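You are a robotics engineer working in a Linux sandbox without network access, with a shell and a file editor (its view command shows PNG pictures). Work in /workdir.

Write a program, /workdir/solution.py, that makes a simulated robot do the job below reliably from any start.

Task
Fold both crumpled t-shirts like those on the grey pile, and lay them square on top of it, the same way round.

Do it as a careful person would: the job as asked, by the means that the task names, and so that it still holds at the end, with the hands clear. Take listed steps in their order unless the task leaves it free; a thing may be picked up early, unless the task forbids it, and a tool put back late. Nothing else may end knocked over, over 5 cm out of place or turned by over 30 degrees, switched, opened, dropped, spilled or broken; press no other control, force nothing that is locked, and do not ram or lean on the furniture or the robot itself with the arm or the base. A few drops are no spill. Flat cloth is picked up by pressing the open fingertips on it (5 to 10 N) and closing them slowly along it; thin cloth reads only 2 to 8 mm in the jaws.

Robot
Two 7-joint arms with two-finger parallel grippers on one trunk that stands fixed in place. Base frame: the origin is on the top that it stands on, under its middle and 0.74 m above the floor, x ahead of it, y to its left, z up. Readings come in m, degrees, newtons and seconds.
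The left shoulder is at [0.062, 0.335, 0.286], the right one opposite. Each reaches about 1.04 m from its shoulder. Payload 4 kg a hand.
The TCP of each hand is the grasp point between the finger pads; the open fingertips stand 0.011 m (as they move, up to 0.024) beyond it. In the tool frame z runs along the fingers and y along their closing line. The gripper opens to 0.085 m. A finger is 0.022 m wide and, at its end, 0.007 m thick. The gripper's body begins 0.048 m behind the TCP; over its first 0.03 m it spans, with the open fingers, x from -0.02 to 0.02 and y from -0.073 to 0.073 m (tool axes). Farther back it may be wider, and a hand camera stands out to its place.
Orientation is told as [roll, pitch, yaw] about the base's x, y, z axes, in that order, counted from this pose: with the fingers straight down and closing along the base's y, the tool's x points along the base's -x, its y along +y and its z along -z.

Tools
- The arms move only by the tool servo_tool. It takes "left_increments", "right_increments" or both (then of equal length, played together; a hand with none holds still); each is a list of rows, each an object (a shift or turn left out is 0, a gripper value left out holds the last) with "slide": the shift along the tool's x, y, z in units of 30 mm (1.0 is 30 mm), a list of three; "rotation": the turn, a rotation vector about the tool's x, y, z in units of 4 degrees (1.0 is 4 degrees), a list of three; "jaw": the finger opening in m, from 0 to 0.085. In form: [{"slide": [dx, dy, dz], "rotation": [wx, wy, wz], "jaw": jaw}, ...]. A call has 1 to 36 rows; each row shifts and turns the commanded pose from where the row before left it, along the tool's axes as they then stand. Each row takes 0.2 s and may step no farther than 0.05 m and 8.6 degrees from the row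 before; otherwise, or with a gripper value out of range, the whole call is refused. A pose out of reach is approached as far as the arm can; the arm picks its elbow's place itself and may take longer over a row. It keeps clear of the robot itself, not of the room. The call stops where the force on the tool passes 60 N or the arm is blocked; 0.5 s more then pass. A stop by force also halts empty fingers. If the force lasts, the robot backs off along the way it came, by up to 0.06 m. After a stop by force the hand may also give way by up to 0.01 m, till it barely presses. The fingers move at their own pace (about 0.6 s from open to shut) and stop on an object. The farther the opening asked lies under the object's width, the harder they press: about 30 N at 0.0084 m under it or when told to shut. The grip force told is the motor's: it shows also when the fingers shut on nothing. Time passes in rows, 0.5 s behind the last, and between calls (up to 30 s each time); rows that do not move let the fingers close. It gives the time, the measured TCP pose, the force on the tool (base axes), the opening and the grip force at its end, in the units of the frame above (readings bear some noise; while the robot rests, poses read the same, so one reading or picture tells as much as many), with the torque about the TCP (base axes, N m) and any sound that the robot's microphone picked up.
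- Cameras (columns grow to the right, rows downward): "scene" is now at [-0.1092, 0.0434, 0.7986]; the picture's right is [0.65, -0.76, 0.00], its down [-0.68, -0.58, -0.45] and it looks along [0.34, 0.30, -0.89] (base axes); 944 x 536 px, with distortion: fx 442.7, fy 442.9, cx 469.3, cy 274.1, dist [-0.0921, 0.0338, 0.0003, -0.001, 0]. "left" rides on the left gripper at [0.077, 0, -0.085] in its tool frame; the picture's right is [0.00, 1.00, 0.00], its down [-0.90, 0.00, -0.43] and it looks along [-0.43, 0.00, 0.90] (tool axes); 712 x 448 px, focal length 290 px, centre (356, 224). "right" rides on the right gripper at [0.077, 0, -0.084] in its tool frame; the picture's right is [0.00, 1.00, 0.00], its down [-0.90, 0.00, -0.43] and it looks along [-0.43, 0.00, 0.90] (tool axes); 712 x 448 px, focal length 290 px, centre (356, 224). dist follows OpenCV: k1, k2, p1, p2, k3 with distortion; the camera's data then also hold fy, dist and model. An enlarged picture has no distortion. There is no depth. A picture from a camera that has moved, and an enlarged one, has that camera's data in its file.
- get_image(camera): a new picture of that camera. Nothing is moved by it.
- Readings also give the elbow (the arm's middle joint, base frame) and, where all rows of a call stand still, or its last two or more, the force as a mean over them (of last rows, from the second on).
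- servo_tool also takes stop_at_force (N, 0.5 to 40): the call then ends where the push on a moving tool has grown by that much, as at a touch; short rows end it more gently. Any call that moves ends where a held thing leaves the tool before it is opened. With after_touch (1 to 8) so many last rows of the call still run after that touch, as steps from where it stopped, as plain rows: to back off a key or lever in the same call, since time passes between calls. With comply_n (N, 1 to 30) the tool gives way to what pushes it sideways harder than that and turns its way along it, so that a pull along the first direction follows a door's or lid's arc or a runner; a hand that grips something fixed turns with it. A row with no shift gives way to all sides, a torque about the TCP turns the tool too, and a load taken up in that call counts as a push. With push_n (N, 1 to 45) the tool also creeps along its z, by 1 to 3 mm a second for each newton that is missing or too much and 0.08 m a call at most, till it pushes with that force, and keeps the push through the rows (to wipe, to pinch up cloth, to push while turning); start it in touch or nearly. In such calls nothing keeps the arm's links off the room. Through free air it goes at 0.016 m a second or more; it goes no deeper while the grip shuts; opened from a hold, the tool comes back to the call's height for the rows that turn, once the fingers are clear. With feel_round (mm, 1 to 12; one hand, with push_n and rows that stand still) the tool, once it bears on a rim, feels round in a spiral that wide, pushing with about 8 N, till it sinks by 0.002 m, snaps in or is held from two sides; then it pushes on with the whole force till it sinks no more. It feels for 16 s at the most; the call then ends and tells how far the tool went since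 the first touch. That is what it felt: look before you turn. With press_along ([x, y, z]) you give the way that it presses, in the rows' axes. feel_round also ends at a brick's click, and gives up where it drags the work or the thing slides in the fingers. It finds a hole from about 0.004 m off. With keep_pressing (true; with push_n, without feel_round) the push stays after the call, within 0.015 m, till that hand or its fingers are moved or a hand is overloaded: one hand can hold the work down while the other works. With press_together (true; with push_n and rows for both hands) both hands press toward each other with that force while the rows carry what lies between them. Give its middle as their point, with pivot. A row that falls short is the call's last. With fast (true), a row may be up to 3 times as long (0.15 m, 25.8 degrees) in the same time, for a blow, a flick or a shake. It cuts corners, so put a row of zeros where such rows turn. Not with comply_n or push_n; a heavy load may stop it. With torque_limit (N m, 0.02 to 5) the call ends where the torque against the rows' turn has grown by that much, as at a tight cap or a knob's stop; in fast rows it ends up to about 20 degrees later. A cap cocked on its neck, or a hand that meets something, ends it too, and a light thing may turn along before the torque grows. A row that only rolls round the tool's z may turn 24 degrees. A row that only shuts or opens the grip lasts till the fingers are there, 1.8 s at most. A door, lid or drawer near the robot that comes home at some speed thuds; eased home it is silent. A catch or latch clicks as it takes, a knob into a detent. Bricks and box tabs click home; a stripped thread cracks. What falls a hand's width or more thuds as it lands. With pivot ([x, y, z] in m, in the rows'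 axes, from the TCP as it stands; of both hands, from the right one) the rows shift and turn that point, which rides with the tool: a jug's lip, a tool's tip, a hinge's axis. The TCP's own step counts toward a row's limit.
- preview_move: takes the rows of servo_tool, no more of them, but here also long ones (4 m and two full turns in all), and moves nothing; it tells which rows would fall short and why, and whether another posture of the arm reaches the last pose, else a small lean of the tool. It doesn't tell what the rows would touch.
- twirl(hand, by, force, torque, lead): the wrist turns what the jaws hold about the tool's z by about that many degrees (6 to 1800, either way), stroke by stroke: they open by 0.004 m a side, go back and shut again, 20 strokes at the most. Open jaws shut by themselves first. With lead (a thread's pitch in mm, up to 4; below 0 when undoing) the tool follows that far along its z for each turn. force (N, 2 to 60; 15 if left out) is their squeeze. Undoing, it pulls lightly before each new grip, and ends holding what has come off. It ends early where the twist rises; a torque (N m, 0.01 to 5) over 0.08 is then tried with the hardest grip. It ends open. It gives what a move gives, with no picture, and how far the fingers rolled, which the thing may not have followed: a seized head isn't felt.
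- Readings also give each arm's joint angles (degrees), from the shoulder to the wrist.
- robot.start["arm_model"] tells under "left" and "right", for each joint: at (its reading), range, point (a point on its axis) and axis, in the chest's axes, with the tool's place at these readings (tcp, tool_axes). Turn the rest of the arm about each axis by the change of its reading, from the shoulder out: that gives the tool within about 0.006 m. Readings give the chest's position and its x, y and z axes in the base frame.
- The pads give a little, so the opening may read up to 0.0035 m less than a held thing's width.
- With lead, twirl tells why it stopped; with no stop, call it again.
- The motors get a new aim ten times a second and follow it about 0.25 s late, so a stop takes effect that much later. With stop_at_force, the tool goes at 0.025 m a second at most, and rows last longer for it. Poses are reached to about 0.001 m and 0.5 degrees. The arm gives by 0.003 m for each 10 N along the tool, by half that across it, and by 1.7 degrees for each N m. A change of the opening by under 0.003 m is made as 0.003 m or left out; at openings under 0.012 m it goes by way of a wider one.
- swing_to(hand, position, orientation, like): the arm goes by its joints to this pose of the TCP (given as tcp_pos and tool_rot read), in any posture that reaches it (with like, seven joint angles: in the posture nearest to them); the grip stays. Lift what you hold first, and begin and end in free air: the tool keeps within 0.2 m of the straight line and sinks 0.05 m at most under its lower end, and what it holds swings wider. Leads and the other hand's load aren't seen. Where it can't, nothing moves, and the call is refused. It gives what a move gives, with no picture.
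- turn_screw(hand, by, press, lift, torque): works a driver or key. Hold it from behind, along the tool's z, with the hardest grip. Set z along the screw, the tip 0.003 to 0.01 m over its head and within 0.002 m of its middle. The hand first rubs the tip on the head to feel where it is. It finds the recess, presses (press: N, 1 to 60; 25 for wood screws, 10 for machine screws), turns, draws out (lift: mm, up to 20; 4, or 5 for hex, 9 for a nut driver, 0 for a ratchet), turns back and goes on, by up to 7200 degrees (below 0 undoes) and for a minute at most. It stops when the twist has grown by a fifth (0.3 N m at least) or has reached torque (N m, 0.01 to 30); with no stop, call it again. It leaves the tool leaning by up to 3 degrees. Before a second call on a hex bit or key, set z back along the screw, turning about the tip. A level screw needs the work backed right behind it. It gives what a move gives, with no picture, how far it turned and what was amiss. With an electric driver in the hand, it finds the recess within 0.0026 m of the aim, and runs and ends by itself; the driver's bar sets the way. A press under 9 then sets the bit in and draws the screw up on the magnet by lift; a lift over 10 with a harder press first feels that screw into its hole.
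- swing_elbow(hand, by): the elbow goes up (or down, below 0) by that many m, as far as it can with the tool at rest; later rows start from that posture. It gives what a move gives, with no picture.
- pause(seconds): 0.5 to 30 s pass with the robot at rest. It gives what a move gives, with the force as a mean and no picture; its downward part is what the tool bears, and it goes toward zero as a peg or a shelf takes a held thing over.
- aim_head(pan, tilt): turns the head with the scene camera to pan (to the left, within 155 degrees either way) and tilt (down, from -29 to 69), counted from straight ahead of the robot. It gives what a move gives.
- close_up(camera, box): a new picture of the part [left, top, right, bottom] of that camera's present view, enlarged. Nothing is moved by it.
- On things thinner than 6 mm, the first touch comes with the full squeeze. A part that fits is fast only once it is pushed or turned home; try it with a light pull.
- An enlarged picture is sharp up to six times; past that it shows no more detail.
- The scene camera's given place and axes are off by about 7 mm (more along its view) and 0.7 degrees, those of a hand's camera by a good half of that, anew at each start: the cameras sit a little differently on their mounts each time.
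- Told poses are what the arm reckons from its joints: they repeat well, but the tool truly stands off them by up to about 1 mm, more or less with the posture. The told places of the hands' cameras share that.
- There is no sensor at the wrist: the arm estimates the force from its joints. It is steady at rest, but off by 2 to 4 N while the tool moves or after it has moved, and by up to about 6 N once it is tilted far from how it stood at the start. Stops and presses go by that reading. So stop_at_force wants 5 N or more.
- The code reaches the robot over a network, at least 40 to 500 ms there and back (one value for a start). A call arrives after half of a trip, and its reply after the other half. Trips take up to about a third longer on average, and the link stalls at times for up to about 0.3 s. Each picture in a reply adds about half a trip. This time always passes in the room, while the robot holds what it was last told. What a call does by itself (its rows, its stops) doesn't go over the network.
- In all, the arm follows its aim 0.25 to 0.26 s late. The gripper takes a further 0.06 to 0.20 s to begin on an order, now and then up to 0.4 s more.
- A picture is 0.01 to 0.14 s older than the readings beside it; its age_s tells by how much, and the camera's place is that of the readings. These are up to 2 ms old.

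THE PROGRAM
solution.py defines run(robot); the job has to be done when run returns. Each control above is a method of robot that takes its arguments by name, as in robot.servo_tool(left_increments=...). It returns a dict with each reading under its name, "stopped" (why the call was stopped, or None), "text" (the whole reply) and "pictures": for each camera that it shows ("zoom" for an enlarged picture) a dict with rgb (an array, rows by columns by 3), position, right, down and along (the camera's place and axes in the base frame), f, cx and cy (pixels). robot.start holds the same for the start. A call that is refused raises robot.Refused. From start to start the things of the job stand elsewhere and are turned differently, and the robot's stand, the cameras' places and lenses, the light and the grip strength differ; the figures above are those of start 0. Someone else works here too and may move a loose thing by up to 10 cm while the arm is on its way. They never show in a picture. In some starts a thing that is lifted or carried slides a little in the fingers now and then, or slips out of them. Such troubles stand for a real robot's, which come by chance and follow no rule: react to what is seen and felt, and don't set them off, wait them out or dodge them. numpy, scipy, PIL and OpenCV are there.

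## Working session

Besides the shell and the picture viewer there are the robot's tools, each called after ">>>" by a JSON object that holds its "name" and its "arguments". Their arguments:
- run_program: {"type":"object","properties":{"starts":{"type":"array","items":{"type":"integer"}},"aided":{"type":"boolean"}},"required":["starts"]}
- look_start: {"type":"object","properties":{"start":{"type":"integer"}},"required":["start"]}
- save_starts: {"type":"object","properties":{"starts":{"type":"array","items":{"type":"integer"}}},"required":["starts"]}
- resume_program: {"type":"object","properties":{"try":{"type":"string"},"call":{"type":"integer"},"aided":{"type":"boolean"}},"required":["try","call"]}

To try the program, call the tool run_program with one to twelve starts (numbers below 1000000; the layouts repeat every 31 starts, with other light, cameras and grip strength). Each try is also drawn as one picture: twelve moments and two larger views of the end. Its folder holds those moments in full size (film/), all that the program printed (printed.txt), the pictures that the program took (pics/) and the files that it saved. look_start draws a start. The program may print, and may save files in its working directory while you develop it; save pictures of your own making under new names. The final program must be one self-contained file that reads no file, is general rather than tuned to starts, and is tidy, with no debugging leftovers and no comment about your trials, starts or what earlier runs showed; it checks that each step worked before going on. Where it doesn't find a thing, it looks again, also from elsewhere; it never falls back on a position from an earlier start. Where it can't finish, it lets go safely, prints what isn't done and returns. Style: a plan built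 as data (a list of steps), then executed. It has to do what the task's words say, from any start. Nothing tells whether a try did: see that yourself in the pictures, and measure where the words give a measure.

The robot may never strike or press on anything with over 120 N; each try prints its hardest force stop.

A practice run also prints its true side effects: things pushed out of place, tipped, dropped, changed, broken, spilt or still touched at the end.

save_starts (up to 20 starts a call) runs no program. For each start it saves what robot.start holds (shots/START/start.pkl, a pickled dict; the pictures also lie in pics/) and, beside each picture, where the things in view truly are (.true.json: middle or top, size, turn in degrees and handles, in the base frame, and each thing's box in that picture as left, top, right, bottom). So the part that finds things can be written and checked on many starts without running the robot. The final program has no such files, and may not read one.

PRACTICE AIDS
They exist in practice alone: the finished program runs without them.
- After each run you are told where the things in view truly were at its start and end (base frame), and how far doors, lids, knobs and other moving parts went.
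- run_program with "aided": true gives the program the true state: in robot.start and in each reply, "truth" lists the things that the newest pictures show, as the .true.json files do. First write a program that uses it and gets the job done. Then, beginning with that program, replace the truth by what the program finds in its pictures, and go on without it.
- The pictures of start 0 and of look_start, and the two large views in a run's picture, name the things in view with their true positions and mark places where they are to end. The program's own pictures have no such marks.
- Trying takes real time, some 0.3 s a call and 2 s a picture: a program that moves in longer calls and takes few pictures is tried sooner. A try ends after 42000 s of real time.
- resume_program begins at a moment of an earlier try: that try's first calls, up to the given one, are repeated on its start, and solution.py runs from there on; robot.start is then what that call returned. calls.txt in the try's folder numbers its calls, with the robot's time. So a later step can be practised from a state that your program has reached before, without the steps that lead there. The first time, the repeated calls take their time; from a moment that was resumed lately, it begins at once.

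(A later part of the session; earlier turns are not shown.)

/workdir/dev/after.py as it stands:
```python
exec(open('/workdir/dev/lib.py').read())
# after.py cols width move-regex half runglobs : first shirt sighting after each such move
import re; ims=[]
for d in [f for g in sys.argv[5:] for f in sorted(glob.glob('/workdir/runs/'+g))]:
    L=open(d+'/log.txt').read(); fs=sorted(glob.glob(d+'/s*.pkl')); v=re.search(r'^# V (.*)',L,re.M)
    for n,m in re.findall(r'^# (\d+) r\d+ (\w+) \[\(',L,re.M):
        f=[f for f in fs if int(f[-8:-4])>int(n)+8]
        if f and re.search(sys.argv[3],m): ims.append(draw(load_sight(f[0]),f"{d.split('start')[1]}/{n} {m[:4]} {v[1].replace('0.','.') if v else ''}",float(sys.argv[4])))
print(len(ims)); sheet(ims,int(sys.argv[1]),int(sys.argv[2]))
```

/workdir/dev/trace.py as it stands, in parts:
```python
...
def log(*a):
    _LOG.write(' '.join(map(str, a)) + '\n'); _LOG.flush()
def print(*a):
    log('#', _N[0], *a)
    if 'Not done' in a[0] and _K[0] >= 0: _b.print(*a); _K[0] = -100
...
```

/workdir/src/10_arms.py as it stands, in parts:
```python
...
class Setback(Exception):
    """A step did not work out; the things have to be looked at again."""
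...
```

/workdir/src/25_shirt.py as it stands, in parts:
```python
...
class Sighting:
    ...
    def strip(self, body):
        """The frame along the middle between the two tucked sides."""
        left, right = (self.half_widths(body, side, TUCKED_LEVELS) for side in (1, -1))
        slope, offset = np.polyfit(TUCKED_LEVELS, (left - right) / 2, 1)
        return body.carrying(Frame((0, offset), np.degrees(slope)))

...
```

>>> {"name": "run_program", "arguments": {"starts": [37,38,103,44,31,107,36,102,109,51,58,61], "aided": true}}

```text
start 37: the program ran to its end; ended at 2469 s after 690 calls; force stops 0; side effects: teal tee is still touched; picture: runs/038_start37/film.png
truly, at the start (base frame, m): red t-shirt middle [0.176, -0.066, 0.026], its own corners (two of the hem, then the upper outer ends) [[0.157, -0.065, 0.001], [0.205, -0.111, 0.001], [0.236, -0.14, 0.005], [0.092, -0.013, 0.001]], the middle of its top edge [0.207, -0.177, 0.001], 24% lying open; teal t-shirt middle [0.208, 0.45, 0.026], its own corners (two of the hem, then the upper outer ends) [[0.218, 0.434, 0.001], [0.226, 0.5, 0.001], [0.23, 0.542, 0.005], [0.217, 0.351, 0.001]], the middle of its top edge [0.277, 0.542, 0.001], 24% lying open
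truly, at the end (base frame, m): red t-shirt middle [-0.255, 0.634, 0.014], its own corners (two of the hem, then the upper outer ends) [[-0.125, 0.8, 0.012], [-0.159, 0.777, 0.003], [-0.372, 0.619, 0.001], [-0.182, 0.584, 0.001]], the middle of its top edge [-0.372, 0.496, 0.011], 43% lying open; teal t-shirt middle [0.206, -0.102, 0.018], its own corners (two of the hem, then the upper outer ends) [[0.277, -0.046, 0.002], [0.155, 0.101, 0.017], [0.189, -0.016, 0.008], [0.276, -0.33, 0.018]], the middle of its top edge [0.238, -0.147, 0.002], 34% lying open
crash

start 38: the program ran to its end; ended at 1544 s after 567 calls; force stops 0; side effects: red tee on the floor; picture: runs/038_start38/film.png
truly, at the start (base frame, m): red t-shirt middle [0.172, -0.002, 0.026], its own corners (two of the hem, then the upper outer ends) [[0.153, 0.001, 0.001], [0.198, -0.048, 0.001], [0.227, -0.079, 0.005], [0.092, 0.057, 0.001]], the middle of its top edge [0.196, -0.114, 0.001], 24% lying open; teal t-shirt middle [0.091, 0.634, 0.026], its own corners (two of the hem, then the upper outer ends) [[0.109, 0.627, 0.001], [0.075, 0.685, 0.001], [0.053, 0.721, 0.005], [0.157, 0.56, 0.001]], the middle of its top edge [0.091, 0.749, 0.001], 24% lying open
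truly, at the end (base frame, m): red t-shirt middle [0.334, -0.096, -0.716], its own corners (two of the hem, then the upper outer ends) [[0.375, -0.021, -0.738], [0.28, 0.041, -0.738], [0.369, -0.017, -0.688], [0.271, -0.185, -0.739]], the middle of its top edge [0.406, -0.114, -0.734], 21% lying open; teal t-shirt middle [0.146, 0.929, 0.054], its own corners (two of the hem, then the upper outer ends) [[0.068, 0.869, 0.045], [0.064, 1.027, 0.036], [0.103, 0.924, 0.058], [0.095, 0.964, 0.055]], the middle of its top edge [0.032, 0.922, 0.043], 29% lying open
Not done: spread the second shirt

start 103: the program ran to its end; ended at 2426 s after 795 calls; force stops 0; side effects: tee pile was pushed out of place; red tee is still touched; picture: runs/038_start103/film.png
truly, at the start (base frame, m): red t-shirt middle [0.206, -0.048, 0.026], its own corners (two of the hem, then the upper outer ends) [[0.192, -0.036, 0.001], [0.203, -0.102, 0.001], [0.211, -0.143, 0.005], [0.17, 0.044, 0.001]], the middle of its top edge [0.165, -0.156, 0.001], 24% lying open; teal t-shirt middle [0.241, 0.508, 0.026], its own corners (two of the hem, then the upper outer ends) [[0.256, 0.496, 0.001], [0.241, 0.561, 0.001], [0.231, 0.602, 0.005], [0.282, 0.418, 0.001]], the middle of its top edge [0.275, 0.617, 0.001], 24% lying open
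truly, at the end (base frame, m): red t-shirt middle [0.119, -0.04, 0.014], its own corners (two of the hem, then the upper outer ends) [[0.085, 0.189, 0.008], [0.082, 0.093, 0.002], [0.078, -0.181, 0.003], [0.118, -0.088, 0.017]], the middle of its top edge [0.178, -0.198, 0.011], 37% lying open; teal t-shirt middle [0.248, 0.557, 0.054], its own corners (two of the hem, then the upper outer ends) [[0.169, 0.482, 0.045], [0.177, 0.623, 0.046], [0.188, 0.549, 0.061], [0.202, 0.542, 0.046]], the middle of its top edge [0.138, 0.54, 0.043], 29% lying open
crash

start 44: the program ran to its end; ended at 3896 s after 1101 calls; force stops 0; side effects: none; picture: runs/038_start44/film.png
truly, at the start (base frame, m): red t-shirt middle [0.258, -0.068, 0.026], its own corners (two of the hem, then the upper outer ends) [[0.24, -0.063, 0.001], [0.28, -0.117, 0.001], [0.306, -0.15, 0.005], [0.184, -0.003, 0.001]], the middle of its top edge [0.272, -0.182, 0.001], 24% lying open; teal t-shirt middle [0.182, 0.589, 0.026], its own corners (two of the hem, then the upper outer ends) [[0.194, 0.575, 0.001], [0.192, 0.642, 0.001], [0.19, 0.684, 0.005], [0.204, 0.493, 0.001]], the middle of its top edge [0.237, 0.69, 0.001], 24% lying open; folded grey t-shirt middle [0.229, 0.875, 0.031], turned 91.0 degrees; folded grey t-shirt middle [0.23, 0.883, 0.01], turned 89.0 degrees
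truly, at the end (base frame, m): red t-shirt middle [0.225, 0.881, 0.079], its own corners (two of the hem, then the upper outer ends) [[0.148, 0.843, 0.065], [0.147, 0.938, 0.061], [0.142, 0.884, 0.054], [0.176, 0.89, 0.075]], the middle of its top edge [0.112, 0.856, 0.055], 28% lying open; teal t-shirt middle [0.232, 0.881, 0.054], its own corners (two of the hem, then the upper outer ends) [[0.175, 0.86, 0.051], [0.171, 0.926, 0.048], [0.158, 0.853, 0.044], [0.197, 0.884, 0.049]], the middle of its top edge [0.12, 0.858, 0.05], 29% lying open
Not done: put the pile back in its place

start 31: the program ran to its end; ended at 1704 s after 486 calls; force stops 0; side effects: none; picture: runs/038_start31/film.png
truly, at the start (base frame, m): red t-shirt middle [0.301, -0.028, 0.026], its own corners (two of the hem, then the upper outer ends) [[0.284, -0.02, 0.001], [0.316, -0.079, 0.001], [0.336, -0.116, 0.005], [0.238, 0.049, 0.001]], the middle of its top edge [0.297, -0.143, 0.001], 24% lying open; teal t-shirt middle [0.303, 0.621, 0.026], its own corners (two of the hem, then the upper outer ends) [[0.314, 0.605, 0.001], [0.316, 0.672, 0.001], [0.317, 0.715, 0.005], [0.319, 0.523, 0.001]], the middle of its top edge [0.364, 0.718, 0.001], 24% lying open
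truly, at the end (base frame, m): red t-shirt middle [0.298, 0.927, 0.08], its own corners (two of the hem, then the upper outer ends) [[0.216, 0.895, 0.064], [0.223, 0.979, 0.07], [0.256, 0.911, 0.083], [0.251, 0.933, 0.08]], the middle of its top edge [0.199, 0.933, 0.05], 27% lying open; teal t-shirt middle [0.301, 0.925, 0.054], its own corners (two of the hem, then the upper outer ends) [[0.253, 0.878, 0.056], [0.242, 1.01, 0.048], [0.251, 0.926, 0.043], [0.246, 0.919, 0.043]], the middle of its top edge [0.192, 0.931, 0.044], 28% lying open

start 107: the program ran to its end; ended at 2414 s after 762 calls; force stops 0; side effects: none; picture: runs/038_start107/film.png
truly, at the start (base frame, m): red t-shirt middle [0.295, 0.1, 0.026], its own corners (two of the hem, then the upper outer ends) [[0.28, 0.11, 0.001], [0.298, 0.046, 0.001], [0.31, 0.006, 0.005], [0.25, 0.188, 0.001]], the middle of its top edge [0.266, -0.012, 0.001], 24% lying open; teal t-shirt middle [0.378, 0.695, 0.026], its own corners (two of the hem, then the upper outer ends) [[0.39, 0.68, 0.001], [0.387, 0.747, 0.001], [0.385, 0.789, 0.005], [0.401, 0.598, 0.001]], the middle of its top edge [0.431, 0.796, 0.001], 24% lying open; folded grey t-shirt middle [0.328, 0.975, 0.031], turned 91.0 degrees
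truly, at the end (base frame, m): red t-shirt middle [0.339, 0.978, 0.078], its own corners (two of the hem, then the upper outer ends) [[0.257, 0.901, 0.06], [0.265, 1.037, 0.068], [0.261, 0.962, 0.077], [0.284, 0.946, 0.072]], the middle of its top edge [0.232, 0.964, 0.051], 29% lying open; teal t-shirt middle [0.343, 0.981, 0.055], its own corners (two of the hem, then the upper outer ends) [[0.276, 0.947, 0.046], [0.28, 1.041, 0.045], [0.28, 0.968, 0.043], [0.304, 0.984, 0.052]], the middle of its top edge [0.23, 0.967, 0.048], 29% lying open

start 36: the program ran to its end; ended at 2473 s after 755 calls; force stops 0; side effects: none; picture: runs/038_start36/film.png
truly, at the start (base frame, m): red t-shirt middle [0.274, 0.08, 0.026], its own corners (two of the hem, then the upper outer ends) [[0.268, 0.098, 0.001], [0.243, 0.036, 0.001], [0.227, -0.003, 0.005], [0.293, 0.177, 0.001]], the middle of its top edge [0.182, 0.01, 0.001], 24% lying open; teal t-shirt middle [0.7, 0.428, 0.026], its own corners (two of the hem, then the upper outer ends) [[0.696, 0.41, 0.001], [0.747, 0.453, 0.001], [0.779, 0.48, 0.005], [0.638, 0.351, 0.001]], the middle of its top edge [0.813, 0.447, 0.001], 24% lying open
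truly, at the end (base frame, m): red t-shirt middle [0.928, 0.664, 0.078], its own corners (two of the hem, then the upper outer ends) [[0.85, 0.695, 0.061], [0.923, 0.751, 0.055], [0.937, 0.73, 0.079], [0.898, 0.675, 0.078]], the middle of its top edge [0.853, 0.741, 0.044], 27% lying open; teal t-shirt middle [0.941, 0.654, 0.053], its own corners (two of the hem, then the upper outer ends) [[0.873, 0.67, 0.048], [0.946, 0.762, 0.043], [0.892, 0.687, 0.056], [0.902, 0.661, 0.053]], the middle of its top edge [0.861, 0.736, 0.044], 28% lying open

start 102: the program ran to its end; ended at 1219 s after 396 calls; force stops 0; side effects: none; picture: runs/038_start102/film.png
truly, at the start (base frame, m): red t-shirt middle [0.235, -0.049, 0.026], its own corners (two of the hem, then the upper outer ends) [[0.23, -0.031, 0.001], [0.202, -0.092, 0.001], [0.185, -0.13, 0.005], [0.257, 0.047, 0.001]], the middle of its top edge [0.14, -0.115, 0.001], 24% lying open; teal t-shirt middle [0.604, 0.386, 0.026], its own corners (two of the hem, then the upper outer ends) [[0.608, 0.368, 0.001], [0.636, 0.429, 0.001], [0.652, 0.468, 0.005], [0.582, 0.29, 0.001]], the middle of its top edge [0.697, 0.453, 0.001], 24% lying open
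truly, at the end (base frame, m): red t-shirt middle [0.822, 0.559, 0.077], its own corners (two of the hem, then the upper outer ends) [[0.733, 0.586, 0.054], [0.816, 0.653, 0.067], [0.823, 0.646, 0.082], [0.8, 0.59, 0.082]], the middle of its top edge [0.745, 0.642, 0.048], 29% lying open; teal t-shirt middle [0.827, 0.555, 0.054], its own corners (two of the hem, then the upper outer ends) [[0.759, 0.561, 0.052], [0.822, 0.652, 0.046], [0.79, 0.61, 0.042], [0.816, 0.613, 0.057]], the middle of its top edge [0.755, 0.633, 0.056], 28% lying open

start 109: the program ran to its end; ended at 1064 s after 384 calls; force stops 0; side effects: none; picture: runs/038_start109/film.png
truly, at the start (base frame, m): red t-shirt middle [0.245, 0.043, 0.026], its own corners (two of the hem, then the upper outer ends) [[0.245, 0.062, 0.001], [0.203, 0.009, 0.001], [0.177, -0.024, 0.005], [0.29, 0.131, 0.001]], the middle of its top edge [0.138, 0.001, 0.001], 24% lying open; teal t-shirt middle [0.768, 0.434, 0.026], its own corners (two of the hem, then the upper outer ends) [[0.773, 0.416, 0.001], [0.799, 0.478, 0.001], [0.815, 0.517, 0.005], [0.749, 0.337, 0.001]], the middle of its top edge [0.86, 0.503, 0.001], 24% lying open
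truly, at the end (base frame, m): red t-shirt middle [0.937, 0.655, 0.08], its own corners (two of the hem, then the upper outer ends) [[0.853, 0.668, 0.066], [0.935, 0.763, 0.074], [0.903, 0.697, 0.068], [0.9, 0.679, 0.074]], the middle of its top edge [0.856, 0.73, 0.049], 28% lying open; teal t-shirt middle [0.934, 0.656, 0.053], its own corners (two of the hem, then the upper outer ends) [[0.852, 0.684, 0.047], [0.952, 0.768, 0.029], [0.879, 0.708, 0.054], [0.898, 0.703, 0.044]], the middle of its top edge [0.849, 0.734, 0.044], 31% lying open

start 51: the program ran to its end; ended at 1299 s after 448 calls; force stops 0; side effects: none; picture: runs/038_start51/film.png
truly, at the start (base frame, m): red t-shirt middle [0.31, -0.254, 0.026], its own corners (two of the hem, then the upper outer ends) [[0.291, -0.254, 0.001], [0.345, -0.295, 0.001], [0.378, -0.32, 0.005], [0.221, -0.21, 0.001]], the middle of its top edge [0.354, -0.36, 0.001], 24% lying open; teal t-shirt middle [0.371, 0.377, 0.026], its own corners (two of the hem, then the upper outer ends) [[0.385, 0.364, 0.001], [0.376, 0.431, 0.001], [0.371, 0.473, 0.005], [0.402, 0.284, 0.001]], the middle of its top edge [0.417, 0.483, 0.001], 24% lying open
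truly, at the end (base frame, m): red t-shirt middle [0.342, 0.677, 0.079], its own corners (two of the hem, then the upper outer ends) [[0.268, 0.659, 0.057], [0.281, 0.752, 0.072], [0.291, 0.661, 0.08], [0.307, 0.717, 0.07]], the middle of its top edge [0.232, 0.677, 0.05], 26% lying open; teal t-shirt middle [0.35, 0.67, 0.054], its own corners (two of the hem, then the upper outer ends) [[0.269, 0.61, 0.045], [0.279, 0.731, 0.048], [0.304, 0.694, 0.053], [0.319, 0.647, 0.048]], the middle of its top edge [0.238, 0.669, 0.045], 29% lying open

start 58: the program ran to its end; ended at 1413 s after 476 calls; force stops 0; side effects: none; picture: runs/038_start58/film.png
truly, at the start (base frame, m): red t-shirt middle [0.296, -0.74, 0.026], its own corners (two of the hem, then the upper outer ends) [[0.281, -0.728, 0.001], [0.297, -0.793, 0.001], [0.307, -0.834, 0.005], [0.253, -0.65, 0.001]], the middle of its top edge [0.263, -0.85, 0.001], 24% lying open; teal t-shirt middle [0.348, -0.121, 0.026], its own corners (two of the hem, then the upper outer ends) [[0.363, -0.132, 0.001], [0.348, -0.067, 0.001], [0.338, -0.026, 0.005], [0.388, -0.211, 0.001]], the middle of its top edge [0.383, -0.011, 0.001], 24% lying open; folded grey t-shirt middle [0.329, 0.175, 0.031], turned 91.0 degrees
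truly, at the end (base frame, m): red t-shirt middle [0.339, 0.177, 0.08], its own corners (two of the hem, then the upper outer ends) [[0.266, 0.138, 0.069], [0.26, 0.206, 0.068], [0.29, 0.244, 0.08], [0.303, 0.175, 0.086]], the middle of its top edge [0.226, 0.179, 0.057], 27% lying open; teal t-shirt middle [0.343, 0.174, 0.055], its own corners (two of the hem, then the upper outer ends) [[0.269, 0.095, 0.045], [0.264, 0.206, 0.049], [0.298, 0.164, 0.046], [0.298, 0.198, 0.056]], the middle of its top edge [0.229, 0.177, 0.047], 27% lying open; folded grey t-shirt middle [0.329, 0.175, 0.031], turned 91.0 degrees; folded grey t-shirt middle [0.33, 0.183, 0.01], turned 89.0 degrees

start 61: the program ran to its end; ended at 2442 s after 686 calls; force stops 0; side effects: none; picture: runs/038_start61/film.png
truly, at the start (base frame, m): red t-shirt middle [0.216, -0.677, 0.026], its own corners (two of the hem, then the upper outer ends) [[0.197, -0.678, 0.001], [0.251, -0.718, 0.001], [0.285, -0.743, 0.005], [0.127, -0.634, 0.001]], the middle of its top edge [0.261, -0.783, 0.001], 24% lying open; teal t-shirt middle [0.285, -0.056, 0.026], its own corners (two of the hem, then the upper outer ends) [[0.297, -0.07, 0.001], [0.297, -0.003, 0.001], [0.296, 0.039, 0.005], [0.305, -0.153, 0.001]], the middle of its top edge [0.343, 0.044, 0.001], 24% lying open
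truly, at the end (base frame, m): red t-shirt middle [0.216, -0.677, 0.026], its own corners (two of the hem, then the upper outer ends) [[0.197, -0.678, 0.001], [0.251, -0.718, 0.001], [0.285, -0.743, 0.005], [0.127, -0.634, 0.001]], the middle of its top edge [0.261, -0.783, 0.001], 24% lying open; teal t-shirt middle [0.321, -0.183, 0.018], its own corners (two of the hem, then the upper outer ends) [[0.357, 0.016, 0.005], [0.36, -0.152, 0.021], [0.299, -0.39, 0.011], [0.308, -0.168, 0.005]], the middle of its top edge [0.335, -0.298, 0.001], 34% lying open; folded grey t-shirt middle [0.28, 0.226, 0.031], turned 91.0 degrees; folded grey t-shirt middle [0.281, 0.234, 0.01], turned 88.0 degrees
crash
```

```bash
cd /workdir && cat > dev/lg.py <<'EOF'
import sys,glob,re
A=dict(haul='H',ends='E',hem='M',sleeves='S',tuck='t',stack='K',tow_pile='tow',push_pile='p')
for d in [f for g in sys.argv[1:] for f in sorted(glob.glob('/workdir/runs/'+g))]:
    o=[]
    for l in open(d+'/log.txt'):
        if m:=re.match(r'# (\d+) r\d+ (\w+) \[(.?)',l): o.append(A.get(m[2],m[2])+(m[1] if m[2]=='stack' else '')+('' if m[3]=='(' else '?'))
        elif 'REFUSED' in l: o.append('r')
        elif m:=re.match(r"# (\d+) Setback.*?: (?:the \w+ shirt )?(.*)",l): o.append(f'[{m[1]} {m[2][:45]}]')
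        elif m:=re.match(r'# \d+ (Not done.*|r\d+ end)',l): o.append(m[1][:60])
        elif re.match(r'\w+Error',l): o.append(l[:50].strip())
    s=' '.join(o); s=re.sub(r'(\[\d+ ([^]]*)\])( (p\? )?\[\d+ \2\])+',r'\1+',s); print(d.split('start')[1]+':',re.sub(r'(?<=\b[HEMStr]) (?=[HEMStr]\b)','',s))
EOF
python3 dev/lg.py '038*'
```

```text
102: HHEHEEMtt tow tow K222 EMSMtt K357 p p r6463 end
103: HrHEHEHEMtt tow tow K240 HEEEMSEEEHEEHEMtt K562 [579 does not match the pile's edges] H [590 the fingers did not catch the cloth] HEEEHE [684 seems to have been moved] EEEHHE TimeoutError: time limit r14037 end
107: HHEMtt tow tow p tow K193 [210 sticks out at a side] HEHEEEHEEEHEHEMtt K499 HEEHEEMSrMtt K715 p p p r11840 end
109: HHEEMtt tow tow K202 EMSMtt K345 p p r5676 end
31: HHEHHEEHEMtt tow p tow K264 HEEMSMtt K435 p p r8652 end
36: HHEEEHEEMSMtt tow tow K290 EMSHEEMSMtt K511 [528 sticks out at a side] HEEEHEEMtt K716 p p r12617 end
37: HrHEEHEEEHEEEHEEEH [310 does not come to lie flat] EEMSrEEEH [446 stopped in row 14 (left hand): the held thing] H [459 the fingers did not catch the cloth] HHEEEHEEHHEEEH TimeoutError: time limit r14021 end
38: HrHEHEHEMS [182 stopped in row 14 (left hand): the held thing] tt tow tow [255 the print of the folded shirt does not show] K265 H [328 is nowhere to be seen]+ p p Not done: spread the second shirt Not done: fold the sides of the second shirt under Not done: have the pile within reach for the second shirt Not done: lay the second shirt on the pile Not done: check the second shirt on the pile r6115 end
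44: HrHEHEHEEMrtt tow tow K256 HEHEHEEEHEMSHEHE [528 does not come to lie flat] EMSrMtt K659 p p p p p p p p [732 the pile does not slide to its place] p p p p p p p p [784 the pile does not slide to its place] p p p p p p p p [836 the pile does not slide to its place] p p p p p p p p [888 the pile does not slide to its place] p p p p p p p p [940 the pile does not slide to its place] p p p p p p p p [992 the pile does not slide to its place] p p p p p p p p [1044 the pile does not slide to its place] p p p p p p p p [1096 the pile does not slide to its place] Not done: put the pile back in its place Not done: take the hands away r13110 end
51: HHEMtt tow K170 HEHEHEEMSMtt K405 p r7321 end
58: HEMSMtt K173 HEMSMt [299 has a side that does not lie as it should] E [313 stopped in row 14 (right hand): the held thin] EHEEMtt K453 r7748 end
61: HEMtt K139 [156 does not match the pile's edges] HEHEHHEHEEHHEEEHE [447 does not come to lie flat] EEHEEEHEEEHEEHE TimeoutError: time limit r14004 end
```

```bash
cd /workdir && export OMP_NUM_THREADS=1 && python3 dev/after.py 9 190 'haul|ends|hem|slee' 0.33 038_start44 038_start61
```

```text
63
```

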